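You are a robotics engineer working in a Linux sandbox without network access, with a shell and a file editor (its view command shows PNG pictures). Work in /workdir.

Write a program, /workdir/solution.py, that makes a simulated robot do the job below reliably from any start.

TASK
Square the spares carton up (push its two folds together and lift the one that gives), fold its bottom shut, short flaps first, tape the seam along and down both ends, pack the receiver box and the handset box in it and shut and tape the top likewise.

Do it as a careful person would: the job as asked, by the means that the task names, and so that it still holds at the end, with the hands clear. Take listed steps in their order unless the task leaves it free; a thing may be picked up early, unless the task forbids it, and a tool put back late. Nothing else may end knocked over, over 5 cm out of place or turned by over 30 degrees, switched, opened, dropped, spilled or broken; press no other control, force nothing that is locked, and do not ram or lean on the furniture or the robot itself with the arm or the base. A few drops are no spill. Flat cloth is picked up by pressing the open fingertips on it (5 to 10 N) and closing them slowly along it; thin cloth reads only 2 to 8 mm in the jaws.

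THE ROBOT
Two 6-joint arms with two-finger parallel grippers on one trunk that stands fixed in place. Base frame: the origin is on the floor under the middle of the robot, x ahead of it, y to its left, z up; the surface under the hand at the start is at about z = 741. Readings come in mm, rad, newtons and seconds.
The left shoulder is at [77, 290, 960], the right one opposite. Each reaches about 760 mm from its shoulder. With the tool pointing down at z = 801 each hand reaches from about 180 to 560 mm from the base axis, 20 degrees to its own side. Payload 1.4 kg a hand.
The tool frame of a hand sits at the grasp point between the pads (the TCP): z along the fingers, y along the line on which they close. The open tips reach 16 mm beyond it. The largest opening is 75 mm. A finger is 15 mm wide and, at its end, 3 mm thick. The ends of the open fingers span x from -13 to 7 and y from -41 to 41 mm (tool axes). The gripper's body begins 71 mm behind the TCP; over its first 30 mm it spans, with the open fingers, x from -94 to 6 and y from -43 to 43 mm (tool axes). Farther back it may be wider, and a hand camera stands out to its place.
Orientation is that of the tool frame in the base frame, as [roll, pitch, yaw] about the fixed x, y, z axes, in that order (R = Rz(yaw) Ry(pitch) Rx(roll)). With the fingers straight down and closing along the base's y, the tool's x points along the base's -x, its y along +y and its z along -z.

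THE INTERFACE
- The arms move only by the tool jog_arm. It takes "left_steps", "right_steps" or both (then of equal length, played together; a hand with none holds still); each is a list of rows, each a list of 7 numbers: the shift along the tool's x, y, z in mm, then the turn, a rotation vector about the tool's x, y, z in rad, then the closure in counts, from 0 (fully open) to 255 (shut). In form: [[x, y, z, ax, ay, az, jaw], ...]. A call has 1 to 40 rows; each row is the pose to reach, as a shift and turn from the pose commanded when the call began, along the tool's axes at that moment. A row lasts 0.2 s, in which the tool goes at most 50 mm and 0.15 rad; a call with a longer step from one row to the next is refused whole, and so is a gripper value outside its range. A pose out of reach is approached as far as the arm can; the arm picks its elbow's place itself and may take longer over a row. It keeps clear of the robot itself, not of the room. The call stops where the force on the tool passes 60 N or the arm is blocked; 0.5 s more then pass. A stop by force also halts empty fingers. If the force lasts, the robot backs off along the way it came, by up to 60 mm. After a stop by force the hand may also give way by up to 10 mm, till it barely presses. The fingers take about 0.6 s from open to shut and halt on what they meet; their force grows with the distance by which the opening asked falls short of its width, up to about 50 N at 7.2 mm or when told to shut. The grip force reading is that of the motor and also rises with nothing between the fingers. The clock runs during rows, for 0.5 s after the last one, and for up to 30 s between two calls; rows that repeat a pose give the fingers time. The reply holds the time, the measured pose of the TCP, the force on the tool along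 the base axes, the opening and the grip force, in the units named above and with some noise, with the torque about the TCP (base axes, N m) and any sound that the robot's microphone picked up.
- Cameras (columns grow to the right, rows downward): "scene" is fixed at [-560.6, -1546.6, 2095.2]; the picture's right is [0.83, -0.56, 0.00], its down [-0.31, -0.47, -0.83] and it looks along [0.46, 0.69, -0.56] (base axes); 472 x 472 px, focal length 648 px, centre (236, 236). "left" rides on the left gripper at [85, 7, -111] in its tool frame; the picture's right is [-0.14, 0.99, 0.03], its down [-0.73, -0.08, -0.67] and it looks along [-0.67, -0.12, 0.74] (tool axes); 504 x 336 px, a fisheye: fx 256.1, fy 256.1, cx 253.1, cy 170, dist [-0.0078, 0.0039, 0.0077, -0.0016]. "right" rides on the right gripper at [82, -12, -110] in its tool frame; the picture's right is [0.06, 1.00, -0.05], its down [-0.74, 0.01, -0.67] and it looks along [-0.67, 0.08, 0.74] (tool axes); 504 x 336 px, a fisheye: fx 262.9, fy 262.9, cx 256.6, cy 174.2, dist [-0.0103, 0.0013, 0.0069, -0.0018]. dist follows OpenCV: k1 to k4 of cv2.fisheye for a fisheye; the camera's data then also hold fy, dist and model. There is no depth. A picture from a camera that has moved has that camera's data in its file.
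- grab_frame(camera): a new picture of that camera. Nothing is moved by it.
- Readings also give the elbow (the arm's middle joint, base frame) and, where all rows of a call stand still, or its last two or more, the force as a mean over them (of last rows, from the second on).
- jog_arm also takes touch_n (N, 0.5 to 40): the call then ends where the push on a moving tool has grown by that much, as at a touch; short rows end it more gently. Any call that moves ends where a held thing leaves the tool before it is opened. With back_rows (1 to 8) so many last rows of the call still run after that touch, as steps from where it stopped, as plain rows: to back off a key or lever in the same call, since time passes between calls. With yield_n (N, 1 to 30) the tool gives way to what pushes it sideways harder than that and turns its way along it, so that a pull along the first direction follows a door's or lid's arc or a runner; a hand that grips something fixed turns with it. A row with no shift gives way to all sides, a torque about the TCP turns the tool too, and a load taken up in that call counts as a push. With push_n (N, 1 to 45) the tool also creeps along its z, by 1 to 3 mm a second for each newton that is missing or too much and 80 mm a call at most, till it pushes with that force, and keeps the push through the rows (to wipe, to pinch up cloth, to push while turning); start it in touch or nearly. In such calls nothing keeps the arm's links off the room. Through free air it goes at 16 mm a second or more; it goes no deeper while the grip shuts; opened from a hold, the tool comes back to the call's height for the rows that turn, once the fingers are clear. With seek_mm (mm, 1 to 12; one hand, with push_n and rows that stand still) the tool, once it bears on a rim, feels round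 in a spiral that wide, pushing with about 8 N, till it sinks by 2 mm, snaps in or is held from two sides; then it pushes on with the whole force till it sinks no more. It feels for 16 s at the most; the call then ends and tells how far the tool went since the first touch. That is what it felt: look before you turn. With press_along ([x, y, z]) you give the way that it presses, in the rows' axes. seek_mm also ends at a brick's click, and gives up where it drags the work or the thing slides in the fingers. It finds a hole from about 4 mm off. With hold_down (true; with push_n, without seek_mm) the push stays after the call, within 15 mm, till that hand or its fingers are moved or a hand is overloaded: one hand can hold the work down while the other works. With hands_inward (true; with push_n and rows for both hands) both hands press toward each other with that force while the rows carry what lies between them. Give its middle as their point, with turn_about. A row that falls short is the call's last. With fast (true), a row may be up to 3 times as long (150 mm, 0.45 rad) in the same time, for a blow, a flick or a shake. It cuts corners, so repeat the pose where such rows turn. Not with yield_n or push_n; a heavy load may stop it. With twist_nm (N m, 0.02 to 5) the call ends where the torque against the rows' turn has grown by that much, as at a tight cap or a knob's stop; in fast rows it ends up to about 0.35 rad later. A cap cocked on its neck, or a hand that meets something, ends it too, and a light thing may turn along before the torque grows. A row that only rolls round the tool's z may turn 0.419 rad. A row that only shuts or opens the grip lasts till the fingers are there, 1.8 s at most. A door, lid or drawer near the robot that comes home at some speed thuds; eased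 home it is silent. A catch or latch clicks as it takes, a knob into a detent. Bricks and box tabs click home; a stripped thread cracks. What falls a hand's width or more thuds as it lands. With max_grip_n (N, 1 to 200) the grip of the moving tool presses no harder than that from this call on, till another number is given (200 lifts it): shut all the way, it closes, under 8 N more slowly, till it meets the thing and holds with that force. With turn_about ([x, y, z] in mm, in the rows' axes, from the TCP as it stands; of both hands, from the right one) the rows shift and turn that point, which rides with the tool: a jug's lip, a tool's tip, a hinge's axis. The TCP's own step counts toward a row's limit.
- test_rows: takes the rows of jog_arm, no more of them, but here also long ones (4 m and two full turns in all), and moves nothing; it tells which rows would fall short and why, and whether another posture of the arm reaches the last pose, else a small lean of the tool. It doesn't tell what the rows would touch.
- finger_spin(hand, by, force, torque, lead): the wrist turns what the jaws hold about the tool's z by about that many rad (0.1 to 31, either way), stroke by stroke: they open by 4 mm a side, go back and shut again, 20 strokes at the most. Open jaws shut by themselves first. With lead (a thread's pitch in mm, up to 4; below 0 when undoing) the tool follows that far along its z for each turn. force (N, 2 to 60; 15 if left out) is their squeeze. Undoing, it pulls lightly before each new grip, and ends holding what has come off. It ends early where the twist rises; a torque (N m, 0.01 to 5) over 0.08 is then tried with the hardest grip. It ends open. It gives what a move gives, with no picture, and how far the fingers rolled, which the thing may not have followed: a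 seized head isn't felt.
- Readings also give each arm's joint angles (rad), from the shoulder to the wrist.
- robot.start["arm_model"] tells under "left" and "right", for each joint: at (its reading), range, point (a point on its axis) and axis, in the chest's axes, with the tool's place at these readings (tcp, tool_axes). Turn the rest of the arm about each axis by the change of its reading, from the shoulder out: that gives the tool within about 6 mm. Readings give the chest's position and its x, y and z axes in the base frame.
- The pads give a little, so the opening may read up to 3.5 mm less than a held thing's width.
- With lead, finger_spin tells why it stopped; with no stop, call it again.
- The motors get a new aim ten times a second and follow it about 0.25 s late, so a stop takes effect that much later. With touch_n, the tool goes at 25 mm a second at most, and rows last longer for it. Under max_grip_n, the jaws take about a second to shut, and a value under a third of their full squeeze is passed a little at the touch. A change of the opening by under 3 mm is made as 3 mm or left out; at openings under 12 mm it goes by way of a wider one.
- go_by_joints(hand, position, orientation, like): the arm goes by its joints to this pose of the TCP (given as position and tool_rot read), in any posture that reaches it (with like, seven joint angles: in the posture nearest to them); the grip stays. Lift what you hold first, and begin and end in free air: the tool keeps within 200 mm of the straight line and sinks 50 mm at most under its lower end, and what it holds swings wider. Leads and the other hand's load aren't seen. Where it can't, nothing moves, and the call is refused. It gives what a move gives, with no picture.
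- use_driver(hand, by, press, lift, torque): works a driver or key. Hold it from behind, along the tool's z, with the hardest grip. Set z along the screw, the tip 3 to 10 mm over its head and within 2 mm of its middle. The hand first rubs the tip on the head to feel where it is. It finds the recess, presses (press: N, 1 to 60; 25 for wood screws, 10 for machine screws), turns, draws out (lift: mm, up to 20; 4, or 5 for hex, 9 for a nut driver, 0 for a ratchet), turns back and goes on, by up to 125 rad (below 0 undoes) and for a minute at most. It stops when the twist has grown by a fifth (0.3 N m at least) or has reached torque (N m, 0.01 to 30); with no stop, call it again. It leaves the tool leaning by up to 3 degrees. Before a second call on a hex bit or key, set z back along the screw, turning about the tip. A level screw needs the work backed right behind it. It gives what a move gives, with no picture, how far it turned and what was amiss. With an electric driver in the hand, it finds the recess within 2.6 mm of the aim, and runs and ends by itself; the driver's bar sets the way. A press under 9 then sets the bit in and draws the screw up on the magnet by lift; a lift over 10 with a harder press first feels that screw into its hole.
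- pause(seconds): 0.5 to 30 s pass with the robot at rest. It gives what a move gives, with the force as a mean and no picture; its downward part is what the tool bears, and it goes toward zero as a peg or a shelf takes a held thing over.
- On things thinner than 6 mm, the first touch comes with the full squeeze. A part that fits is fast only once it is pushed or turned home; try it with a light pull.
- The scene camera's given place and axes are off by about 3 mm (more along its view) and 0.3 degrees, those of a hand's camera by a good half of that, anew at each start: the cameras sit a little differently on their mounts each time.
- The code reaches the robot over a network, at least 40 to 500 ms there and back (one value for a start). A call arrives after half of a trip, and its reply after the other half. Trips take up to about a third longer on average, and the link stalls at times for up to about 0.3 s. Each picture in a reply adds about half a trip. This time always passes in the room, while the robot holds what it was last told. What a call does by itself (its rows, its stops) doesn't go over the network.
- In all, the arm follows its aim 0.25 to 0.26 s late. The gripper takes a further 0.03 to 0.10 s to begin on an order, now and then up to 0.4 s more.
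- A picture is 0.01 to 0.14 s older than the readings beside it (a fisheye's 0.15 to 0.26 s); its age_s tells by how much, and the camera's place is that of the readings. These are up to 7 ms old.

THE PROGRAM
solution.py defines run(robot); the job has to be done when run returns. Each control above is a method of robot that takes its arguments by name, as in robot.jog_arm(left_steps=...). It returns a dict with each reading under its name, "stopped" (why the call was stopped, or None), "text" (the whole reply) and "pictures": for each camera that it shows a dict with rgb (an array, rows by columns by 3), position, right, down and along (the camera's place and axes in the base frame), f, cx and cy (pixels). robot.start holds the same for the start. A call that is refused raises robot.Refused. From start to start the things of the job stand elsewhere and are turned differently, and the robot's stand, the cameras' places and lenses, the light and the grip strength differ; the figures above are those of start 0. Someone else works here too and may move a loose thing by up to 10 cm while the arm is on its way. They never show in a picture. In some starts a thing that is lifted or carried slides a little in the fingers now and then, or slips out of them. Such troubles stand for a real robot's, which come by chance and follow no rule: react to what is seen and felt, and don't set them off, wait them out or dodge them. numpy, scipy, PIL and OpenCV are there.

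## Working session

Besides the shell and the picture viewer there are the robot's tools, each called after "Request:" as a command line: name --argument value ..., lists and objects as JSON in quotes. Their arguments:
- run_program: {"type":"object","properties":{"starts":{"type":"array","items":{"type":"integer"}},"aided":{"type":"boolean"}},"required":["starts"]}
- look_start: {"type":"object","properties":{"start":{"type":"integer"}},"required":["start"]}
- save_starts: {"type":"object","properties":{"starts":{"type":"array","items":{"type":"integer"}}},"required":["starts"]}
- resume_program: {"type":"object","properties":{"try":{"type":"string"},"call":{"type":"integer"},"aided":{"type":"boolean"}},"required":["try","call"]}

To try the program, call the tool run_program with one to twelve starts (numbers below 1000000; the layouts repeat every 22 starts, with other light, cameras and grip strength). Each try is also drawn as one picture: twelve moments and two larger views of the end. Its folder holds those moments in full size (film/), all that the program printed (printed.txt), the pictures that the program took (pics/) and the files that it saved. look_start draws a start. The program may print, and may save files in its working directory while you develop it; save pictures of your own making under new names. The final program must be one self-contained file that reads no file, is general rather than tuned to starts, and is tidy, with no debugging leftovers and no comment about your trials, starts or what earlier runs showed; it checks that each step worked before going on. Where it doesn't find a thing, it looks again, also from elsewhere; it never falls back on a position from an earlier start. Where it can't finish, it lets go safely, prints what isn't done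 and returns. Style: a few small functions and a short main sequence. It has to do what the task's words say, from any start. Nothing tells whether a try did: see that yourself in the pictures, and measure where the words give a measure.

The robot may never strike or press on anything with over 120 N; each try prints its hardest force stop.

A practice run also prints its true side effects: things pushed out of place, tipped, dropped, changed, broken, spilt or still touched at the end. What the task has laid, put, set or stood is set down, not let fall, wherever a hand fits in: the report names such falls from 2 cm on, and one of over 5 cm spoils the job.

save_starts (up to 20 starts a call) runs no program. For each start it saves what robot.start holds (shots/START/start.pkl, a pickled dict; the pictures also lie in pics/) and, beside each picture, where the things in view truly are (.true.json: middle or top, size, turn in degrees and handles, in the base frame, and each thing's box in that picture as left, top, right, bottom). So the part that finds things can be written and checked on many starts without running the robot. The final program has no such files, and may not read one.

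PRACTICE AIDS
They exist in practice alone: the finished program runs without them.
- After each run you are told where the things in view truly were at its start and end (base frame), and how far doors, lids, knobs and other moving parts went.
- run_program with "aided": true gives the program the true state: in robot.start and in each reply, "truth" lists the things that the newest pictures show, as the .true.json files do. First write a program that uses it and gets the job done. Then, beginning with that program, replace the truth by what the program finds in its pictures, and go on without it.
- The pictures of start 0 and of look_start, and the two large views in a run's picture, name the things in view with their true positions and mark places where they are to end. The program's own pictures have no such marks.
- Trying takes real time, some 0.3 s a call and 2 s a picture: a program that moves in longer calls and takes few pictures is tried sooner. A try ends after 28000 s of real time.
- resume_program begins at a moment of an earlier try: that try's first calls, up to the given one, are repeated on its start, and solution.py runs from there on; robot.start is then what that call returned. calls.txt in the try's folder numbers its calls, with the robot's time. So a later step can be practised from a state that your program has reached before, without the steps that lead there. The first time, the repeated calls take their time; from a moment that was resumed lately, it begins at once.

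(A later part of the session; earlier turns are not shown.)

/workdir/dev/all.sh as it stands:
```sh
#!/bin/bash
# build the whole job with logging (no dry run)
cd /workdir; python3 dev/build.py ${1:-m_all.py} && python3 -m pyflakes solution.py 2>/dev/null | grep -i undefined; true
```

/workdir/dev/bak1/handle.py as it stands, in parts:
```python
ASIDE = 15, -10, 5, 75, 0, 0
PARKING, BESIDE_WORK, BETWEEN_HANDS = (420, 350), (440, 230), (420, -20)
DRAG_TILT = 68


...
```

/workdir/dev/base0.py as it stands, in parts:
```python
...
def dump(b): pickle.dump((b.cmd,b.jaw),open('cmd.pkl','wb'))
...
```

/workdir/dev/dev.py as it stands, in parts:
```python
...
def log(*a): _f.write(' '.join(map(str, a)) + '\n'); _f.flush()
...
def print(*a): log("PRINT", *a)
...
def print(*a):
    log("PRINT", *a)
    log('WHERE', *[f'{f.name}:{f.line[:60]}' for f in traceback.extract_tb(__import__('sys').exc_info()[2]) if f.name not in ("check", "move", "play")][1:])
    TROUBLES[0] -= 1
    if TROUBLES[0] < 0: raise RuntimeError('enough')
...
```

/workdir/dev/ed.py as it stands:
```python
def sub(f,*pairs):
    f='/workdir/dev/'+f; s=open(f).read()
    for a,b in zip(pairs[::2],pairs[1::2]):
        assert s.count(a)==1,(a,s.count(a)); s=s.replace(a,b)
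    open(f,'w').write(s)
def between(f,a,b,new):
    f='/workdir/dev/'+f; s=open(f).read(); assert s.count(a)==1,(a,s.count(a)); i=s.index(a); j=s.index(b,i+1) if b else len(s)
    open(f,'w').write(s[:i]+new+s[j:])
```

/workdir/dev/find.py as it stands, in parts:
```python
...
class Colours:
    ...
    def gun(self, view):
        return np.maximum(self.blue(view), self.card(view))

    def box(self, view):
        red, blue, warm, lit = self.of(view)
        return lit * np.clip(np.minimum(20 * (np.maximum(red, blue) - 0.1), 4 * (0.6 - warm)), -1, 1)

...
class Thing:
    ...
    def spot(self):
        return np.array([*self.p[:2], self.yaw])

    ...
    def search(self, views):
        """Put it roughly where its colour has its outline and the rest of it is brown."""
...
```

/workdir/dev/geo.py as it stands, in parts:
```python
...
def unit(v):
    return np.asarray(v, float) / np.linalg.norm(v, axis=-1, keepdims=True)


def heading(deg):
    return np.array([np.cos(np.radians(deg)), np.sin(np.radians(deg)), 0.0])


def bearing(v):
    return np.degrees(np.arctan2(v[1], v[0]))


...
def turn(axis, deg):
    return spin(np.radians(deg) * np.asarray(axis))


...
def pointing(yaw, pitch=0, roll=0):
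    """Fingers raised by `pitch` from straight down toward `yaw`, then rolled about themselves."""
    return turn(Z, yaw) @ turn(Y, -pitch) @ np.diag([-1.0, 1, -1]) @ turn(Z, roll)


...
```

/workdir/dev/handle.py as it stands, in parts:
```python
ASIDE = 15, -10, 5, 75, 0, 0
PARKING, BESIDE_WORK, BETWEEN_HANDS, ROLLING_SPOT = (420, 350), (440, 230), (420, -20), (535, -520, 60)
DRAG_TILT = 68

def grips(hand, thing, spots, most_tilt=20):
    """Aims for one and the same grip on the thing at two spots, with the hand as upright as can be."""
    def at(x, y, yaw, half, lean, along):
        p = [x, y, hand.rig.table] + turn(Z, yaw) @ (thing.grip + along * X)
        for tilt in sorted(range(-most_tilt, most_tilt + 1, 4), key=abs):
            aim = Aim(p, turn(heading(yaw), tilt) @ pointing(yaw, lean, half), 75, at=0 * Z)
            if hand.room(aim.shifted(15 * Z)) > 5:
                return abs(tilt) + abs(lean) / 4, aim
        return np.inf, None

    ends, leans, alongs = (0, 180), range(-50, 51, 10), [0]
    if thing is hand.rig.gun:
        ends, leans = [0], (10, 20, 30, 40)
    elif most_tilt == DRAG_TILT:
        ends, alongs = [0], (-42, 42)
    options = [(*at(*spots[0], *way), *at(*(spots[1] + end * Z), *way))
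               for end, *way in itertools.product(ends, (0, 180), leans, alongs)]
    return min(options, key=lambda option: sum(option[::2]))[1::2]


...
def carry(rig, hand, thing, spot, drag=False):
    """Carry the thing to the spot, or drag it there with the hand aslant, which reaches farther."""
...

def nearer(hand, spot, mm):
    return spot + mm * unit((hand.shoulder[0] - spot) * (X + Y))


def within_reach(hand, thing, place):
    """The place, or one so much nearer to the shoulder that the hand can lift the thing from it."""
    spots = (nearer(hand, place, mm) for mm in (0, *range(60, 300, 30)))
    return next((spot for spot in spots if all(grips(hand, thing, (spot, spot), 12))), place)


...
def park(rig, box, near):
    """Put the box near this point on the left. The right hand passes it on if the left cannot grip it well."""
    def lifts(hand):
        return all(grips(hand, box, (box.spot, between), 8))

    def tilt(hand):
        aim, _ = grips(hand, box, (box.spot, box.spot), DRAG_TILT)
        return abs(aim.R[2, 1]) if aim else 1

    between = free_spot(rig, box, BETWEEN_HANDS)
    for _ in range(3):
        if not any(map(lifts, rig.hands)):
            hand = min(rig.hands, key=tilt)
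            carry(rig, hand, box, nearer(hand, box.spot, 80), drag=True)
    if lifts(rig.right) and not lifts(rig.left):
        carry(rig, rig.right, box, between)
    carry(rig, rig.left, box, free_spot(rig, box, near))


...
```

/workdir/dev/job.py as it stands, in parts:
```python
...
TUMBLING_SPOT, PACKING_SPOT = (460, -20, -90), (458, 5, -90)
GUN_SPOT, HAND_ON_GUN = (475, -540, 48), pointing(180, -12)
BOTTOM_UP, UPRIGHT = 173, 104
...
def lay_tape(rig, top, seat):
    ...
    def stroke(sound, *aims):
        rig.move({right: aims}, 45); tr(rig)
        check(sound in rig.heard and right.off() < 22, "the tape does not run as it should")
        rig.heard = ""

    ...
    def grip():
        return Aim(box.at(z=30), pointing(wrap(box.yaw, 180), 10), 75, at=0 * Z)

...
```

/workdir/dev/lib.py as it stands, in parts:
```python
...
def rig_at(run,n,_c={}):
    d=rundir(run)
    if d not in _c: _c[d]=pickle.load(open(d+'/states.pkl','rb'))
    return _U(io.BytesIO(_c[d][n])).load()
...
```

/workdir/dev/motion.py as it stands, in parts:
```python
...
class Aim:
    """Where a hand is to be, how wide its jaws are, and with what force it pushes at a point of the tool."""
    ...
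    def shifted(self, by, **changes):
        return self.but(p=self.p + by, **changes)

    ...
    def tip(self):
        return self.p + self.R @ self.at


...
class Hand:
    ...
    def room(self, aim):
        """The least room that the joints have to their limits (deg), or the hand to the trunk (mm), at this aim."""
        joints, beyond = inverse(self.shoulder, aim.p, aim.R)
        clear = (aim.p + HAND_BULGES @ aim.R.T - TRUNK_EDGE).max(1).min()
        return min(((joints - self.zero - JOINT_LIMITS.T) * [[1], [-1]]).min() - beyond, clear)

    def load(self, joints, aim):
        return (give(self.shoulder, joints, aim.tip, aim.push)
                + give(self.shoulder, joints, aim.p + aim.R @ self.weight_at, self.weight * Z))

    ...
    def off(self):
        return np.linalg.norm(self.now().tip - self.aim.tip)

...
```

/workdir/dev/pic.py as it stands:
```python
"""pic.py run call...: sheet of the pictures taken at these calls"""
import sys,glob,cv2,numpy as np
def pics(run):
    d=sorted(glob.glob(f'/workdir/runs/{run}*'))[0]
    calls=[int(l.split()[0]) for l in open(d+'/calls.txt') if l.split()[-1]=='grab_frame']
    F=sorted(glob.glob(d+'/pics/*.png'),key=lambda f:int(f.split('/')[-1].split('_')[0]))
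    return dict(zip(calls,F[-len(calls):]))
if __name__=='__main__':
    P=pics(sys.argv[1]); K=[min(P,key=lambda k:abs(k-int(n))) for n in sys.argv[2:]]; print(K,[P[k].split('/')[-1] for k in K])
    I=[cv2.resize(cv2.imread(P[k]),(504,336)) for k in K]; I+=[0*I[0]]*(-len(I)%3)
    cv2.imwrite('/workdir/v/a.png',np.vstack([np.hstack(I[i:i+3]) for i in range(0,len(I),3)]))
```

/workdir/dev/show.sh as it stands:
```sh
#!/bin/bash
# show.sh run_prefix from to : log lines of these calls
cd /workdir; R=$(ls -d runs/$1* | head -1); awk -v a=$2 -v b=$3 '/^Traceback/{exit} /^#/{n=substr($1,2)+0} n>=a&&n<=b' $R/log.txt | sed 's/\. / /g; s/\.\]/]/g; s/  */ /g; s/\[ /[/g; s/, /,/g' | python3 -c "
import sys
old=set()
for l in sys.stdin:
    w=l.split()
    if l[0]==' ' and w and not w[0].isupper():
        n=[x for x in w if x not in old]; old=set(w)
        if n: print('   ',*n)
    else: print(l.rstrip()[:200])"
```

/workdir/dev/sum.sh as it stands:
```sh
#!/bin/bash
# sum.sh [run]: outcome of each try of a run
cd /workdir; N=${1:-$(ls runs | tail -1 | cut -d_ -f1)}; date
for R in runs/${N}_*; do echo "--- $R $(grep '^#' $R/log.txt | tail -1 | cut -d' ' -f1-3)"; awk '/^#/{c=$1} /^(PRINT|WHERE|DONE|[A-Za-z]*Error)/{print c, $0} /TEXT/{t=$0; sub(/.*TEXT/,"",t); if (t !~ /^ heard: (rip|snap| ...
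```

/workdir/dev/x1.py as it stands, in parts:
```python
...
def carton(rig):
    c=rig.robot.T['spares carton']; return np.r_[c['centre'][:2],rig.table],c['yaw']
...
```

```bash
cd /workdir && dev/sum.sh 106 | grep -v "stops so far: [0-9]*, the hardest at [0-9]* N$" | cut -c1-190
```

```text
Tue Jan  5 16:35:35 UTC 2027
--- runs/106_start113 #821 carry 1766
#420 PRINT Trouble: the tape gun has slipped in the fingers.
#420 WHERE tape:lay_tape(rig, top, seat) lay_tape:check(np.linalg.norm(slip) < 3.2, "the tape gun has slipped 
#495 lay_tape  stopped in row 18 (right hand): the held thing left the tool; the commanded pose is now the measured one
#497 PRINT Trouble: a move was stopped.
#497 WHERE tape:lay_tape(rig, top, seat) lay_tape:rig.swing({left: astride(85, 72), right: roller(150, 40, 8)} swing:self.move(paths, speed, rest)
#551 PRINT Trouble: the tape gun is out of reach.
#551 WHERE tape:move_gun(rig, GUN_SPOT) move_gun:carry(rig, right, gun, within_reach(right, gun, gun.spot), d carry:take(rig, hand, thing, lambda: aims()[0]) take:aim = straddle(rig, hand, t
#605 PRINT Trouble: the tape gun is out of reach.
#605 WHERE tape:move_gun(rig, GUN_SPOT) move_gun:carry(rig, right, gun, within_reach(right, gun, gun.spot), d carry:take(rig, hand, thing, lambda: aims()[0]) take:aim = straddle(rig, hand, t
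#659 PRINT Trouble: the tape gun is out of reach.
#659 WHERE tape:move_gun(rig, GUN_SPOT) move_gun:carry(rig, right, gun, within_reach(right, gun, gun.spot), d carry:take(rig, hand, thing, lambda: aims()[0]) take:aim = straddle(rig, hand, t
#713 PRINT Trouble: the tape gun is out of reach.
#713 WHERE tape:move_gun(rig, GUN_SPOT) move_gun:carry(rig, right, gun, within_reach(right, gun, gun.spot), d carry:take(rig, hand, thing, lambda: aims()[0]) take:aim = straddle(rig, hand, t
#767 PRINT Trouble: the tape gun is out of reach.
#767 WHERE tape:move_gun(rig, GUN_SPOT) move_gun:carry(rig, right, gun, within_reach(right, gun, gun.spot), d carry:take(rig, hand, thing, lambda: aims()[0]) take:aim = straddle(rig, hand, t
#821 PRINT Trouble: the tape gun is out of reach.
#821 WHERE tape:move_gun(rig, GUN_SPOT) move_gun:carry(rig, right, gun, within_reach(right, gun, gun.spot), d carry:take(rig, hand, thing, lambda: aims()[0]) take:aim = straddle(rig, hand, t
#821 RuntimeError: enough
--- runs/106_start124 #440 release 1294
#440 DONE 361 MB
--- runs/106_start130 #445 release 1266
#445 DONE 361 MB
--- runs/106_start131 #515 release 1407
#208 PRINT Trouble: the long flaps do not shut.
#208 WHERE tape:lay_tape(rig, top, seat) lay_tape:check(left.now().tip[2] < left.aim.tip[2] + 10, "the long fl
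#515 DONE 394 MB
--- runs/106_start132 #436 release 1297
#295 lay_in  the left forearm leant on something, up to 6 N
#436 DONE 365 MB
--- runs/106_start133 #440 release 1215
#440 DONE 353 MB
--- runs/106_start134 #446 release 1198
#446 DONE 370 MB
--- runs/106_start135 #458 release 1292
#458 DONE 370 MB
--- runs/106_start136 #501 release 1342
#57 PRINT Trouble: the receiver box is not where it was.
#57 WHERE park:carry(rig, rig.left, box, free_spot(rig, box, near)) carry:take(rig, hand, thing, lambda: aims()[0]) take:aim = straddle(rig, hand, thing, grip) straddle:check(in_sight(hand, 
#501 DONE 389 MB
--- runs/106_start137 #524 release 1383
#334 lay_in  stopped in row 7 (left hand): the held thing left the tool; the commanded pose is now the measured one
#336 PRINT Trouble: a move was stopped.
#336 WHERE pack:lay_in(rig, box, 2 * before - 1) lay_in:rig.move({left: left.aim.shifted(210 * Z)})
#524 DONE 400 MB
```

```bash
cd /workdir && dev/show.sh 106_start113 488 503 | cut -c1-180; dev/show.sh 106_start113 549 551 | cut -c1-180; python3 dev/pic.py 106_start113 493 498 $(python3 -c "print(*range(503,520,5))"); grep -h "left the tool" runs/*/log.txt | sed 's/TEXT stopped//; s/: the held.*//; s/  */ /g' | grep right | cut -c1-150
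```

```text
#488 take 1240 R [446 -620 882] e [-1 0 1] w75
#489 take 1242 R [459 -606 769] e [1 1 0] w75
#490 take 1245 R [459 -606 769] e [1 1 -1] w22
 SEAT [-3.1 0.1 3.1]
#492 tape 1248 R [399 -546 959] e [0 0 -2] w22
    bT=51 rT=88 spa[498,-26,797]y-35t90 rec[450,-122,770]y-35t0 blu[433,-503,961]y50t0
#493 see_carton 1250 L [430 207 1280] e [2 0 -1] w0
 SEEN carton [457.4 -84.9] -36.5 err [-1.6 1.6] -1.6 clarity 0.93
#495 lay_tape 1256 L [409 -49 932] e [42 91 124] w45 f [28 1 -29] R [578 -174 887] e [-79 -40 77] w0 f [31 36 -29] TEXT stopped in row 18 (right hand): the held thing left the tool
    fT=51 lT=90 lW=88 spa[495,-16,797]y-38t90 rec[445,-116,770]y-35t0 blu[707,-289,773]y126t0
#496 anchor 1256
#497 anchor 1257
PRINT Trouble: a move was stopped.
WHERE tape:lay_tape(rig,top,seat) lay_tape:rig.swing({left: astride(85,72),right: roller(150,40,8)} swing:self.move(paths,speed,rest)
#499 let_go 1258 L [451 42 1055] e [0 0 -2] w45
#500 let_go 1260 L [440 57 1079] e [0 0 1] w45
#501 let_go 1261 R [500 -214 965] e [0 1 0] w20
#502 let_go 1262 R [478 -227 1013] e [2 0 2] w20
#503 look_round 1267 L [355 174 1003] e [-1 0 0] w0 R [355 -141 1000] e [-2 -2 0] w0
    rW=88
#551 carry 1343 L [298 384 1055] e [0 1 0] w0
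PRINT Trouble: the tape gun is out of reach.
WHERE tape:move_gun(rig,GUN_SPOT) move_gun:carry(rig,right,gun,within_reach(right,gun,gun.spot),d carry:take(rig,hand,thing,lambda: aims()[0]) take:aim = straddle(rig,hand,thing,gr
[494, 498, 504, 508, 513, 517] ['547_left.png', '551_scene.png', '557_left.png', '561_right.png', '566_left.png', '570_right.png']
#267 take 656 R [ 488. -600. 827.] e [ 7 -1 19] w0 f [ 1 0 -5] in row 4 (right hand)
#477 put 1209 R [ 505. -614. 770.] e [ 10 3 225] w0 f [ 14 12 -47] TEXT heard: thud | stopped in row 4 (right hand)
#456 tape 904 R [ 424. -527. 958.] e [ 43 -41 -73] w0 f [-10 -4 20] in row 7 (right hand)
#579 carry 1391 R [ 478. -572. 829.] e [ 3 1 10] w0 f [-1 0 -2] in row 4 (right hand)
#381 tape 960 R [ 398. -532. 952.] e [ 51 -37 -78] w0 f [-13 -5 25] in row 7 (right hand)
#763 carry 2026 R [ 459. -591. 832.] e [ 8 3 18] w0 f [ 0 -1 -5] in row 4 (right hand)
#389 tape 1010 R [ 391. -540. 954.] e [ 46 -35 -70] w0 f [-12 -4 21] in row 7 (right hand)
#227 put 605 R [ 457. -588. 1060.] e [49 50 28] w0 f [-12 -4 -1] TEXT heard: thud | stopped in row 26 (right hand)
#89 carry 203 R [ 581. -443. 843.] e [10 -2 17] w0 f [ 0 0 -4] in row 4 (right hand)
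#583 put 1491 R [ 461. -597. 843.] e [107 106 95] w0 f [-20 -7 -5] TEXT heard: thud | stopped in row 22 (right hand)
#255 carry 469 R [645. 68. 835.] e [ 9 4 19] w22 f [ 1 1 -2] in row 4 (right hand)
#406 put 1104 R [ 452. -595. 757.] e [ 2 3 78] w0 f [ 11 1 -24] in row 1 (right hand)
#439 put 1155 R [ 458. -599. 831.] e [118 120 95] w0 f [-24 -7 -3] TEXT heard: thud | stopped in row 21 (right hand)
#495 lay_tape 1256 L [409. -49. 932.] e [ 42 91 124] w45 f [ 28 1 -29] R [ 578. -174. 887.] e [-79 -40 77] w0 f [ 31 36 -29] in row 18 (right hand)
```

View /workdir/v/a.png

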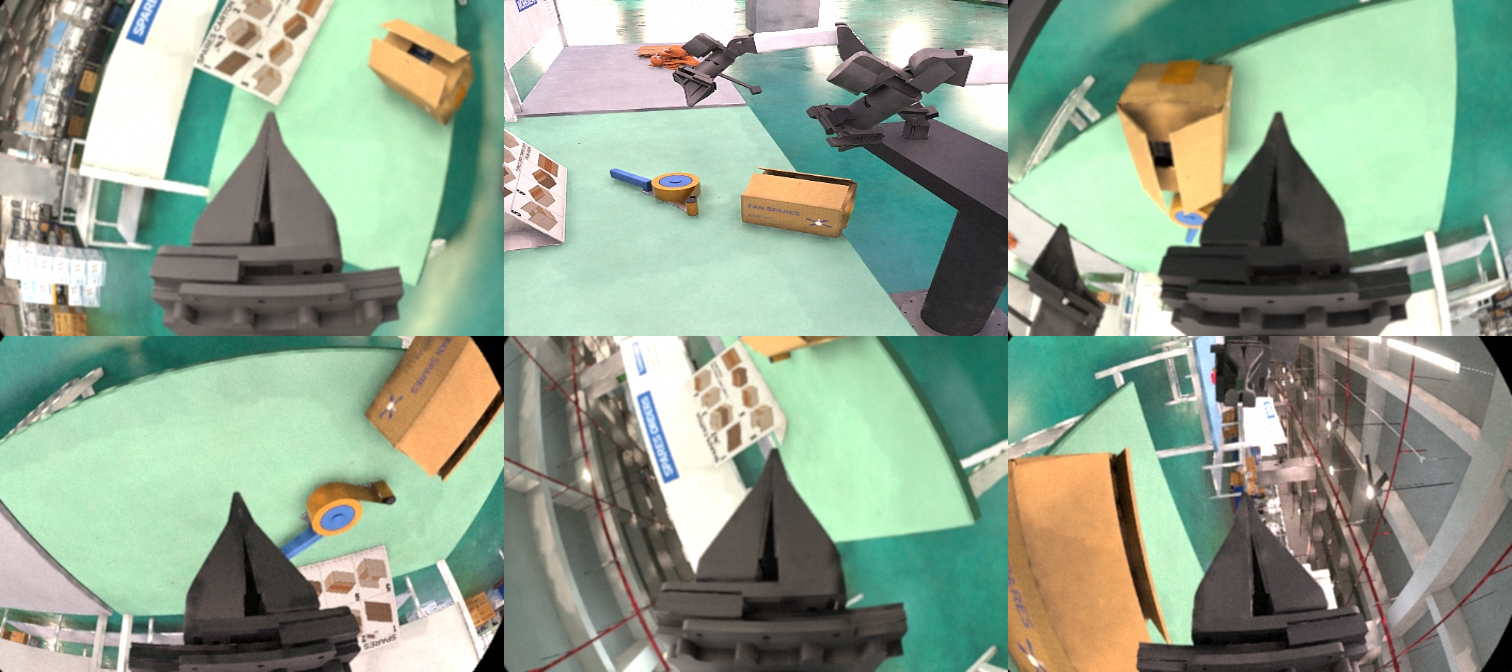

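```bash
cd /workdir && dev/show.sh 106_start131 204 210 | cut -c1-170; dev/show.sh 106_start131 274 283 | cut -c1-170 | grep -A1 lay_tape | head -8; cat > dev/t50.py <<'E'
exec(open('/workdir/dev/lib.py').read())
rig=rig_at('106_start113',551); gun=rig.gun; h=rig.right; print(gun.spot,gun.roll,rig.carton.spot,rig.table)
def best(spot,leans,most):
    for tilt in sorted(range(-most,most+1,4),key=abs):
      for lean in leans:
        for half in (0,180):
            p=[*spot[:2],rig.table]+turn(Z,spot[2])@(gun.grip+min(0,lean-10)*X)
            if h.room(Aim(p+15*Z,turn(heading(spot[2]),tilt)@pointing(spot[2],lean,half),75,at=0*Z))>5: return tilt,lean,half
print(best(gun.spot,range(40,-61,-10),68))
for x in (560,620,680,740):
  for L in ((10,20,30,40),range(40,-61,-10)):
    print(x,''.join('%4s'%(lambda b:b[0] if b else '-')(best((x,-330,yaw),L,68)) for yaw in range(-180,180,20)))
E
python3 dev/t50.py
```

```text
#204 tape 541 R [395 -529 956] e [-3 2 -1] w22
    fB=44 rB=97 spa[439,-171,865]y-35t90 rec[407,346,762]y-178t0 han[402,432,759]y-178t0 blu[427,-480,955]y50t1
#205 see_carton 544 L [452 207 1286] e [3 -1 -2] w0
 SEEN carton [479.8 -111.2] -37.7 err [-2.2 -5.7] -6.1 clarity 0.95
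#207 lay_tape 552 L [432 -75 998] e [2 -2 4] w72 R [599 -203 953] e [-1 -1 -5] w22
    bB=45 lB=95 lW=91 blu[653,-245,1085]y131t92
#208 lay_tape 558 L [432 -75 913] e [-1 -5 11] w35 f [0 0 -20]
    spa[440,-169,865]y-35t90
PRINT Trouble: the long flaps do not shut.
WHERE tape:lay_tape(rig,top,seat) lay_tape:check(left.now().tip[2] < left.aim.tip[2] + 10,"the long fl
#210 let_go 561 L [432 -79 924] e [1 0 8] w35 f [1 -1 -2]
    bB=82 fB=80
#282 lay_tape 717 L [431 -75 998] e [2 -1 4] w70 R [601 -198 953] e [2 0 -1] w22
    bB=52 lB=94 blu[655,-242,1089]y132t92
#283 lay_tape 724 L [431 -75 913] e [-3 -2 9] w36 f [1 -1 -21]
    lB=96 blu[654,-242,1090]y132t92
[ 695.9 -296.3  124. ] 0 [457.4 -84.9 -36.5] 742.564175355768
(-44, -40, 180)
560    -   -  40  16   0   0   0   0   0   0   0   0   0   0  -4 -32   -   -
560    0   0   0   0   0   0   0   0   0   0   0   0   0   0   0   0   0   0
620    -   -   -  36   8   4   0   0   0   0   0   0   0 -16 -20 -60   -   -
620    0   0   0   0   4   4   0   0   0   0   0   0   0 -16 -12  -4   0   0
680    -   -   -  60  24  16   0   0   0   0   0  -4 -16 -28 -36   -   -   -
680    -  44  20  16  24  16   0   0   0   0   0  -4 -16 -28 -32 -32 -40 -68
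740    -   -   -  64  40  32  16   8   0   0 -12 -24 -36 -48 -56   -   -   -
740    -   -  64  44  40  32  16   8   0   0 -12 -24 -36 -48 -52 -68   -   -
```

```bash
cd /workdir/dev && cat > t51.py <<'E'
exec(open('/workdir/dev/lib.py').read())
from multiprocessing import Pool
rig=rig_at('106_start113',551); gun=rig.gun; h=rig.right
if not os.path.exists('/workdir/v/homes.pk'):
    H={}
    for d in sorted(glob.glob('/workdir/runs/09[4-8]_*')+glob.glob('/workdir/runs/10[056]_*'))[::-1]:
        l=int(d.split('start')[1])%22
        if l not in H:
            try: H[l]=rig_at(os.path.basename(d),90,{}).gun.home
            except Exception as e: pass
    pickle.dump(H,open('/workdir/v/homes.pk','wb'))
H=pickle.load(open('/workdir/v/homes.pk','rb'))
def desc(pair,spot):
    if not all(pair): return None
    a=pair[0]; z=a.R[:,2]@turn(Z,spot[2]); return round(np.degrees(np.arctan2(z[1],-z[2]))),round(np.degrees(np.arcsin(z[0])))
def plan(spot):
    spot=np.array(spot,float); w=within_reach(h,gun,spot); d=np.linalg.norm(w-spot); drag=ok=True
    if d>20:
        pair=grips(h,gun,(spot,w),DRAG_TILT); drag=desc(pair,spot)
        if drag: R=max(pair,key=lambda a:a.R[2,2]).R; ok=min(h.room(a.shifted(4*Z,R=R)) for a in pair)>3
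    return round(d),drag,ok,desc(grips(h,gun,(w,np.array(GUN_SPOT,float))),w)
P=Pool(2)
for l,r in zip(sorted(H),P.map(plan,[H[l] for l in sorted(H)])): print(l,H[l].round(),*[x for x in r if x is not True and x is not np.True_],end=' | ')
print()
for x,y in ((560,-330),(620,-330),(680,-300),(740,-330),(500,-560),(600,-500),(520,-680)):
    print(x,y,''.join('%4s'%(r[0] if all(r[1:]) else 'D' if not r[1] else 'e' if not r[2] else 'L') for r in P.map(plan,[(x,y,yaw) for yaw in range(-180,180,20)])))
E
python3 t51.py; python3 - <<'E'
from ed import *
sub('handle.py','''                return abs(tilt) + abs(lean) / 4, aim''','''                return abs(tilt) + abs(lean) / 4 + abs(along), aim''',
'''    ends, leans, alongs = (0, 180), range(-50, 51, 10), [0]
    if thing is hand.rig.gun:
        ends, leans = [0], (10, 20, 30, 40)
    elif most_tilt == DRAG_TILT:
        ends, alongs = [0], (-42, 42)
    options = [(*at(*spots[0], *way), *at(*(spots[1] + end * Z), *way))
               for end, *way in itertools.product(ends, (0, 180), leans, alongs)]
''','''    drag, leans = most_tilt == DRAG_TILT, range(-50, 51, 10)
    if thing is hand.rig.gun:
        # The more the hand leans over the tape roll, the farther back it has to grip.
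        ways = [(0, lean, min(0, lean - 10)) for lean in range(-50 if drag else -10, 41, 10)]
    else:
        ways = itertools.product([0], leans, (-42, 42)) if drag else itertools.product((0, 180), leans, [0])
    options = [(*at(*spots[0], half, *way), *at(*(spots[1] + end * Z), half, *way)) for end, *way in ways for half in (0, 180)]
''','''def nearer(hand, spot, mm):
    return spot + mm * unit((hand.shoulder[0] - spot) * (X + Y))


def within_reach(hand, thing, place):
    """The place, or one so much nearer to the shoulder that the hand can lift the thing from it."""
    spots = (nearer(hand, place, mm) for mm in (0, *range(60, 300, 30)))
    return next((spot for spot in spots if all(grips(hand, thing, (spot, spot), 12))), place)
''','''def within_reach(hand, gun, place):
    """The place, or one so much nearer to the gun's spot that the hand can lift the gun from it."""
    spots = (place + share * np.subtract(GUN_SPOT, place) * (X + Y) for share in (0, *np.linspace(0.3, 1.2, 7)))
    return next((spot for spot in spots if all(grips(hand, gun, (spot, spot), 12))), place)
''','carry(rig, hand, box, nearer(hand, box.spot, 80), drag=True)','carry(rig, hand, box, box.spot + 80 * unit((hand.shoulder[0] - box.p) * (X + Y)), drag=True)',
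'''PARKING, BESIDE_WORK, BETWEEN_HANDS, ROLLING_SPOT = (420, 350), (440, 230), (420, -20), (535, -520, 60)
''','''PARKING, BESIDE_WORK, BETWEEN_HANDS = (420, 350), (440, 230), (420, -20)
GUN_SPOT, ROLLING_SPOT = (475, -540, 48), (535, -520, 60)
''')
sub('job.py','GUN_SPOT, HAND_ON_GUN = (475, -540, 48), pointing(180, -12)','HAND_ON_GUN = pointing(180, -12)')
E
echo; python3 t51.py
```

```text
0 [ 475. -514.   58.] 0 (0, 10) | 1 [ 638. -448.  -25.] 0 (0, 20) | 2 [ 503. -521.   33.] 0 (0, 10) | 3 [ 578. -674.  -17.] 0 (0, 40) | 4 [ 538. -497.   18.] 0 (0, 10) | 5 [ 640. -656.  -19.] 0 (-8, 40) | 6 [ 611. -675.   75.] 180 (-56, 10) (-4, 10) | 7 [ 582. -571.   43.] 60 (-16, 10) (-4, 10) | 8 [ 555. -581.   40.] 0 (-12, 10) | 9 [ 592. -473.  -15.] 0 (0, 10) | 10 [ 529. -633.   48.] 60 (-20, 10) (-8, 10) | 11 [ 594. -518.  -10.] 0 (0, 20) | 12 [ 529. -532.   56.] 0 (-8, 10) | 13 [ 442. -621.   31.] 0 (0, 10) | 14 [ 502. -545.   49.] 0 (0, 10) | 15 [ 528. -563.    7.] 0 (0, 10) | 16 [ 575. -512.   46.] 0 (-8, 10) | 17 [ 487. -539.   76.] 0 (-4, 10) | 18 [ 549. -538.   61.] 0 (-12, 10) | 19 [ 507. -360.    3.] 0 (0, 10) | 20 [ 657. -393.   22.] 0 (0, 30) | 21 [ 441. -600.   50.] 0 (0, 10) | 
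560 -330    D   D  60  60   0   0   0   0   0   0   0   0   0   0   0  60   D   D
620 -330    D   D   D  90   0   0   0   0   0   0   0   0   0  60  60 120   D   D
680 -300    D   D   D 150  60  60   0   0   0   0   0   0  60  90  90   D   D   D
740 -330    L   L   D   D 120  90  60   0   0   0   0  60  90 150 150   D   D   L
500 -560    D  60   0   0   0   0   0   0   0   0   0   0   0  60  90   D   D   D
600 -500    D   D  90  60   0   0   0   0   0   0   0   0  60  60 150   D   D   D
520 -680    D 120  60  60   0   0   0   0   0   0   0  60  90   D   D   D   D   D

0 [ 475. -514.   58.] 0 (0, 10) | 1 [ 638. -448.  -25.] 0 (0, 20) | 2 [ 503. -521.   33.] 0 (0, 10) | 3 [ 578. -674.  -17.] 0 (0, 40) | 4 [ 538. -497.   18.] 0 (0, 10) | 5 [ 640. -656.  -19.] 0 (-8, 40) | 6 [ 611. -675.   75.] 144 (-56, 10) (-12, 10) | 7 [ 582. -571.   43.] 33 (-16, 10) (-8, 10) | 8 [ 555. -581.   40.] 0 (-12, 10) | 9 [ 592. -473.  -15.] 0 (0, 10) | 10 [ 529. -633.   48.] 32 (-20, 10) (-12, 10) | 11 [ 594. -518.  -10.] 0 (0, 20) | 12 [ 529. -532.   56.] 0 (-8, 10) | 13 [ 442. -621.   31.] 0 (0, 10) | 14 [ 502. -545.   49.] 0 (0, 10) | 15 [ 528. -563.    7.] 0 (0, 10) | 16 [ 575. -512.   46.] 0 (-8, 10) | 17 [ 487. -539.   76.] 0 (-4, 10) | 18 [ 549. -538.   61.] 0 (-12, 10) | 19 [ 507. -360.    3.] 0 (0, 10) | 20 [ 657. -393.   22.] 0 (0, 30) | 21 [ 441. -600.   50.] 0 (0, 10) | 
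560 -330    L  68   0   0   0   0   0   0   0   0   0   0   0   0   0  68   L   L
620 -330  268 191 115  77   0   0   0   0   0   0   0   0   0  77  77   L   L   L
680 -300    D   D 189 142  95  95   0   0   0   0   0   0  95 142 142   L   L   L
740 -330    D   D 254 152 152 101 101   0   0   0   0 101 203 203 355   L   L   L
500 -560   38   0   0   0   0   0   0   0   0   0   0   0   0   0  29   L   L   L
600 -500  138  98  59   0   0   0   0   0   0   0   0   0  39  39 138   L   L   L
520 -680  154 110  44  44   0   0   0   0   0   0   0  66  66 110 154 176   L   L
```

```bash
cd /workdir/dev && cat > t52.py <<'E'
exec(open('/workdir/dev/lib.py').read())
rig=rig_at('106_start113',551); gun=rig.gun; h=rig.right
def tl(spot,lean,half):
    for tilt in sorted(range(-68,69,4),key=abs):
        p=[*spot[:2],rig.table]+turn(Z,spot[2])@(gun.grip+min(0,lean-10)*X)
        if h.room(Aim(p+15*Z,turn(heading(spot[2]),tilt)@pointing(spot[2],lean,half),75,at=0*Z))>5: return tilt
    return '-'
for spot in (GUN_SPOT,(475,-540,90),(475,-540,125),(475,-540,160),(475,-540,-170),(560,-400,125),(560,-400,160),(560,-400,-170),(520,-400,125),(520,-400,160),(520,-400,-170)):
    print('%18s'%(spot,),*[''.join('%4s'%tl(spot,l,half) for l in range(-50,41,10))+' |' for half in (0,180)])
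E
python3 t52.py
```

```text
   (475, -540, 48)   -8  -4   0   0   0   0   0   0   0   0 |    0   0   0   0   0   0   0   0   0   0 |
   (475, -540, 90)  -44 -40 -40 -48 -56 -64   -   -   -   - |    0   0   0  -4  -8 -16 -24 -36 -64   - |
  (475, -540, 125)  -68   -   -   -   -   -   -   -   -   - |    0   0   0  -8 -32   -   -   -   -   - |
  (475, -540, 160)    -   -   -   -   -   -   -   -   -   - |    0   0   0   8   -   -   -   -   -   - |
 (475, -540, -170)   64  64  68   -   -   -   -   -   -   - |    0   0   0   0   8  20  40   -   -   - |
  (560, -400, 125)  -60 -60 -64 -68   -   -   -   -   -   - |    0   0  -4 -16 -28 -40 -64   -   -   - |
  (560, -400, 160)    -   -   -   -   -   -   -   -   -   - |    0   0  -8   -   -   -   -   -   -   - |
 (560, -400, -170)    -   -   -   -   -   -   -   -   -   - |    0   0   0  24   -   -   -   -   -   - |
  (520, -400, 125)  -60 -60 -64 -68   -   -   -   -   -   - |    0   0   0   0 -12 -24 -40   -   -   - |
  (520, -400, 160)    -   -   -   -   -   -   -   -   -   - |    0   0   0   0   -   -   -   -   -   - |
 (520, -400, -170)    -   -   -   -   -   -   -   -   -   - |    0   0   0   0  16   -   -   -   -   - |
```

```bash
cd /workdir/dev && python3 - <<'E'
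from ed import *
sub('handle.py','''    drag, leans = most_tilt == DRAG_TILT, range(-50, 51, 10)
    if thing is hand.rig.gun:
        # The more the hand leans over the tape roll, the farther back it has to grip.
        ways = [(0, lean, min(0, lean - 10)) for lean in range(-50 if drag else -10, 41, 10)]
    else:
        ways = itertools.product([0], leans, (-42, 42)) if drag else itertools.product((0, 180), leans, [0])
''','''    if thing is hand.rig.gun:
        # The more the hand leans over the tape roll, the farther back it has to grip.
        ways = [(0, lean, min(0, lean - 10)) for lean in range(-20, 41, 10)]
    else:
        ends, alongs = ([0], (-42, 42)) if most_tilt == DRAG_TILT else ((0, 180), [0])
        ways = itertools.product(ends, range(-50, 51, 10), alongs)
''','''    spots = (place + share * np.subtract(GUN_SPOT, place) * (X + Y) for share in (0, *np.linspace(0.3, 1.2, 7)))
''','''    spots = (place + mm * heading(bearing(np.subtract(GUN_SPOT, place))) for mm in (0, *range(60, 360, 30)))
''')
E
python3 t51.py
```

```text
0 [ 475. -514.   58.] 0 (0, 10) | 1 [ 638. -448.  -25.] 0 (0, 20) | 2 [ 503. -521.   33.] 0 (0, 10) | 3 [ 578. -674.  -17.] 0 (0, 40) | 4 [ 538. -497.   18.] 0 (0, 10) | 5 [ 640. -656.  -19.] 0 (-8, 40) | 6 [ 611. -675.   75.] 120 (-56, 10) (-20, 10) | 7 [ 582. -571.   43.] 60 (-16, 10) (-4, 10) | 8 [ 555. -581.   40.] 0 (-12, 10) | 9 [ 592. -473.  -15.] 0 (0, 10) | 10 [ 529. -633.   48.] 60 (-20, 10) (-8, 10) | 11 [ 594. -518.  -10.] 0 (0, 20) | 12 [ 529. -532.   56.] 0 (-8, 10) | 13 [ 442. -621.   31.] 0 (0, 10) | 14 [ 502. -545.   49.] 0 (0, 10) | 15 [ 528. -563.    7.] 0 (0, 10) | 16 [ 575. -512.   46.] 0 (-8, 10) | 17 [ 487. -539.   76.] 0 (-4, 10) | 18 [ 549. -538.   61.] 0 (-12, 10) | 19 [ 507. -360.    3.] 0 (0, 10) | 20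 [ 657. -393.   22.] 0 (0, 30) | 21 [ 441. -600.   50.] 0 (0, 10) | 
560 -330    D   0   0   0   0   0   0   0   0   0   0   0   0   0   0   0   0   e
620 -330    D   D  60  60   0   0   0   0   0   0   0   0   0  60  60 150   L   D
680 -300    D   D 150  90  60  60   0   0   0   0   0   0  60 150 120 240   D   D
740 -330    D   D 210 150 150  90  60   0   0   0   0  60 180 210 270   D   L   L
500 -560   60   0   0   0   0   0   0   0   0   0   0   0   0   0  60  60   D   D
600 -500    D  90  60   0   0   0   0   0   0   0   0   0  60  60  90 120   D   D
520 -680  120  90  60  60   0   0   0   0   0   0   0  60  90  90 120   D   D   D
```

```bash
cd /workdir/dev && sed -i 's/(spot, spot), 12))), place)/(spot, spot), 8))), place)/' handle.py && python3 t51.py
```

```text
0 [ 475. -514.   58.] 0 (0, 10) | 1 [ 638. -448.  -25.] 0 (0, 20) | 2 [ 503. -521.   33.] 0 (0, 10) | 3 [ 578. -674.  -17.] 0 (0, 40) | 4 [ 538. -497.   18.] 0 (0, 10) | 5 [ 640. -656.  -19.] 0 (-8, 40) | 6 [ 611. -675.   75.] 150 (-56, 10) (-12, 10) | 7 [ 582. -571.   43.] 60 (-16, 10) (-4, 10) | 8 [ 555. -581.   40.] 60 (-12, 10) (0, 10) | 9 [ 592. -473.  -15.] 0 (0, 10) | 10 [ 529. -633.   48.] 60 (-20, 10) (-8, 10) | 11 [ 594. -518.  -10.] 0 (0, 20) | 12 [ 529. -532.   56.] 0 (-8, 10) | 13 [ 442. -621.   31.] 0 (0, 10) | 14 [ 502. -545.   49.] 0 (0, 10) | 15 [ 528. -563.    7.] 0 (0, 10) | 16 [ 575. -512.   46.] 0 (-8, 10) | 17 [ 487. -539.   76.] 0 (-4, 10) | 18 [ 549. -538.   61.] 60 (-12, 10) (0, 10) | 19 [ 507. -360.    3.] 0 (0, 10) | 20 [ 657. -393.   22.] 0 (0, 30) | 21 [ 441. -600.   50.] 0 (0, 10) | 
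560 -330    D  60   0   0   0   0   0   0   0   0   0   0   0   0   0   0  60   e
620 -330    D   D  90  60   0   0   0   0   0   0   0   0   0  60  60 180   L   D
680 -300    D   D 180  90  90  60   0   0   0   0   0   0  60 180 150 300   L   D
740 -330    D   D 240 180 180 120  60   0   0   0  60  60 210 240 300   D   L   L
500 -560   60   0   0   0   0   0   0   0   0   0   0   0   0   0  60  60   D   D
600 -500    D  90  60  60   0   0   0   0   0   0   0   0  60  60 120 150   D   D
520 -680  120  90  60  60   0   0   0   0   0   0   0  90  90  90 150   D   D   D
```

```bash
cd /workdir && cat > dev/t53.py <<'E'
"""margins of the checks in all recent logs"""
import glob,re,numpy as np,collections
S=collections.defaultdict(list)
def E(l,side):
    m=re.search(side+r' \[[^\]]*\] e \[([^\]]*)\]',l); return np.array(m[1].split(),float) if m else None
for f in sorted(glob.glob('/workdir/runs/09[578]_*/log.txt')+glob.glob('/workdir/runs/1[0-9][0-9]_*/log.txt')):
    r=f.split('/')[-2].replace('_start',':'); L=open(f).read().split('\n'); prev=None;k=0
    for l in L:
        m=re.match(r'#(\d+) (\w+)',l)
        if m:
            k=k+1 if m[2]==prev else 0; prev=m[2]; n=m[1]
            if m[2]=='lay_tape' and k==1 and E(l,'L') is not None: S['shut<10'].append((E(l,'L')[2],r))
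            if m[2]=='lay_tape' and 'heard' in l and E(l,'R') is not None and 'stopped' not in l: S['stroke<22'].append((round(np.linalg.norm(E(l,'R'))),r+'#'+n+'/'+str(k)))
            if m[2]=='gives' and E(l,'L') is not None and E(l,'R') is None: S['long<26'].append((round(np.linalg.norm(E(l,'L'))),r))
            if m[2]=='gives' and E(l,'L') is not None and E(l,'R') is not None: S['fold<25'].append((round(np.linalg.norm(E(l,'R'))),r))
            if m[2]=='lay_in' and k in(1,2,3) and 'stopped' not in l: S['in<19'].append((round(np.linalg.norm(E(l,'L'))),r))
            if m[2]=='overfold': S['over<28'].append((round(np.linalg.norm(E(l,'L') if E(l,'L') is not None else E(l,'R'))),r))
            if m[2]=='take' and k==2: S['take<15'].append((round(np.linalg.norm(E(l,'L') if E(l,'L') is not None else E(l,'R'))),r))
        m=re.match(r' +SEEN (\w+).*clarity (.*)',l)
        if m: S['clarity '+m[1]].append((-float(m[2]),r+'#'+n))
for k,v in S.items():
    v.sort(reverse=True); print(k,len(v),'median',np.median([x[0] for x in v]),'|',*[f'{a:g}@{b}' for a,b in v[:9]])
E
python3 dev/t53.py
```

```text
clarity carton 2163 median -0.96 | 0.01@095:25#627 -0.01@095:25#686 -0.02@095:25#745 -0.06@095:25#742 -0.06@095:25#683 -0.08@095:25#624 -0.75@098:25#135 -0.78@098:25#138 -0.79@095:86#139
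clarity tape 516 median -0.95 | -0.17@097:89#636 -0.18@098:93#492 -0.36@102:93#618 -0.4@102:93#560 -0.44@097:89#636 -0.47@098:103#459 -0.48@097:89#696 -0.49@102:93#686 -0.49@097:89#808
clarity box 224 median -0.97 | -0.8@097:96#48 -0.83@105:127#48 -0.83@105:127#48 -0.83@104:127#48 -0.83@104:127#48 -0.84@105:124#48 -0.85@106:124#48 -0.85@106:124#48 -0.85@105:127#48
clarity handset 259 median -0.94 | -0.07@097:94#472 -0.17@100:113#379 -0.29@097:95#119 -0.4@104:127#52 -0.42@097:95#179 -0.44@097:95#291 -0.44@097:95#235 -0.44@097:95#123 -0.59@097:95#287
take<15 498 median 2.0 | 37@106:135 37@105:113 37@105:113 36@105:113 27@098:99 26@105:124 25@106:136 20@095:83 20@095:80
clarity receiver 225 median -0.94 | -0.27@097:88#343 -0.28@095:83#118 -0.29@106:136#57 -0.29@098:99#106 -0.43@095:80#118 -0.7@095:47#289 -0.72@097:96#282 -0.74@097:96#61 -0.74@095:71#372
fold<25 318 median 5.0 | 17@106:133 17@106:132 17@097:90 16@106:130 16@098:101 16@097:89 15@105:124 15@105:113 15@100:113
over<28 1279 median 6.0 | 38@097:107 38@097:107 38@095:82 38@095:82 38@095:82 38@095:82 37@097:107 37@097:107 35@095:82
long<26 820 median 3.0 | 22@098:25 22@098:25 22@098:25 21@098:25 20@098:25 19@095:25 19@095:25 18@106:131 18@095:25
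shut<10 117 median 5.0 | 11@106:131 9@106:131 9@106:131 9@097:91 8@106:135 8@095:87 8@095:87 8@095:87 7@105:109
stroke<22 817 median 5.0 | 22@098:93#221/7 19@098:103#210/7 19@097:91#223/7 18@098:93#427/7 17@095:71#494/7 17@095:71#283/7 17@095:25#211/7 16@106:137#493/7 16@106:137#221/7
in<19 309 median 5.0 | 16@098:98 14@098:25 14@095:25 13@105:109 13@100:113 13@095:47 12@105:113 12@098:95 12@098:25
```

```bash
cd /workdir && dev/show.sh 098_start93 219 225 | cut -c1-150; for f in runs/0[89]*/log.txt; do grep -B4 "PRINT.*\(does not run\|long flap sticks\|do not shut\)" $f | grep "^#" | tail -1 | sed "s/  */ /g; s#^#${f:5:12} #" | cut -c1-150; done
```

```text
#219 lay_tape 540 L [415 -61 908] e [-3 1 5] w37 f [1 -1 -20] R [559 -170 902] e [-5 1 -4] w22
    lB=93 lW=87 rB=93 rW=87 spa[417,-151,859]y-37t90 rec[446,352,757]y1t0 han[615,354,754]y-179t0 blu[612,-209,1032]y128t92
#220 lay_tape 544 R [533 -150 920] e [10 -1 3] w22 f [-1 -1 -6] TEXT heard: rip
    lB=94 spa[417,-152,859]y-37t90 blu[593,-192,1059]y111t94
 ROLLER in carton [100 14] z 11 in gun [-1 0 -7]
#221 lay_tape 547 R [479 -109 920] e [20 -7 5] w22 f [-1 1 -6] TEXT heard: rip
    blu[545,-156,1062]y97t94
 ROLLER in carton [44 15] z 12 in gun [0 -1 -7]
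#222 lay_tape 555 L [488 -51 908] e [2 -4 6] w0 f [0 2 -18]
    blu[545,-156,1061]y100t94
#223 lay_tape 556 L [488 -51 908] e [1 -3 4] w0 f [0 1 -21]
#224 lay_tape 564 R [390 -42 920] e [4 -3 6] w22 f [0 0 -6] TEXT heard: rip,rip,rip,rip,rip
    blu[324,7,1043]y-34t92
 ROLLER in carton [-79 7] z 11 in gun [4 -0 -5]
#225 lay_tape 568 R [369 -31 898] e [-2 5 -1] w22
    blu[298,23,1015]y-33t92
084_start16/ #470 lay_tape 1190 R [375. -24. 808.] e [-2 5 -3] w22 f [ 4 -4 0]
089_start21/ #386 lay_tape 784 R [ 560. -166. 909.] e [-64 36 8] w22 TEXT heard: rip
089_start38/ #214 lay_tape 537 R [401. -43. 931.] e [ 0 -5 -1] w22 f [ 1 0 -5] TEXT heard: rip, rip, rip, rip, rip, rip
090_start49/ #644 fold_long_fl 1702 L [532. 136. 980.] e [ 2 4 -4] w25
090_start53/ #489 lay_tape 1292 R [383. -26. 804.] e [-2 2 -3] w22 f [ 4 -4 1]
095_start25/ #570 fold_long_fl 1555 L [413. 136. 986.] e [2 1 0] w24
```

```bash
cd /workdir/dev && python3 - <<'E'
from ed import *
sub('job.py','right.off() < 22,','right.off() < 32,','left.aim.tip[2] + 10,','left.aim.tip[2] + 15,')
E
cd ..; dev/all.sh
```

```text
(no output)
```

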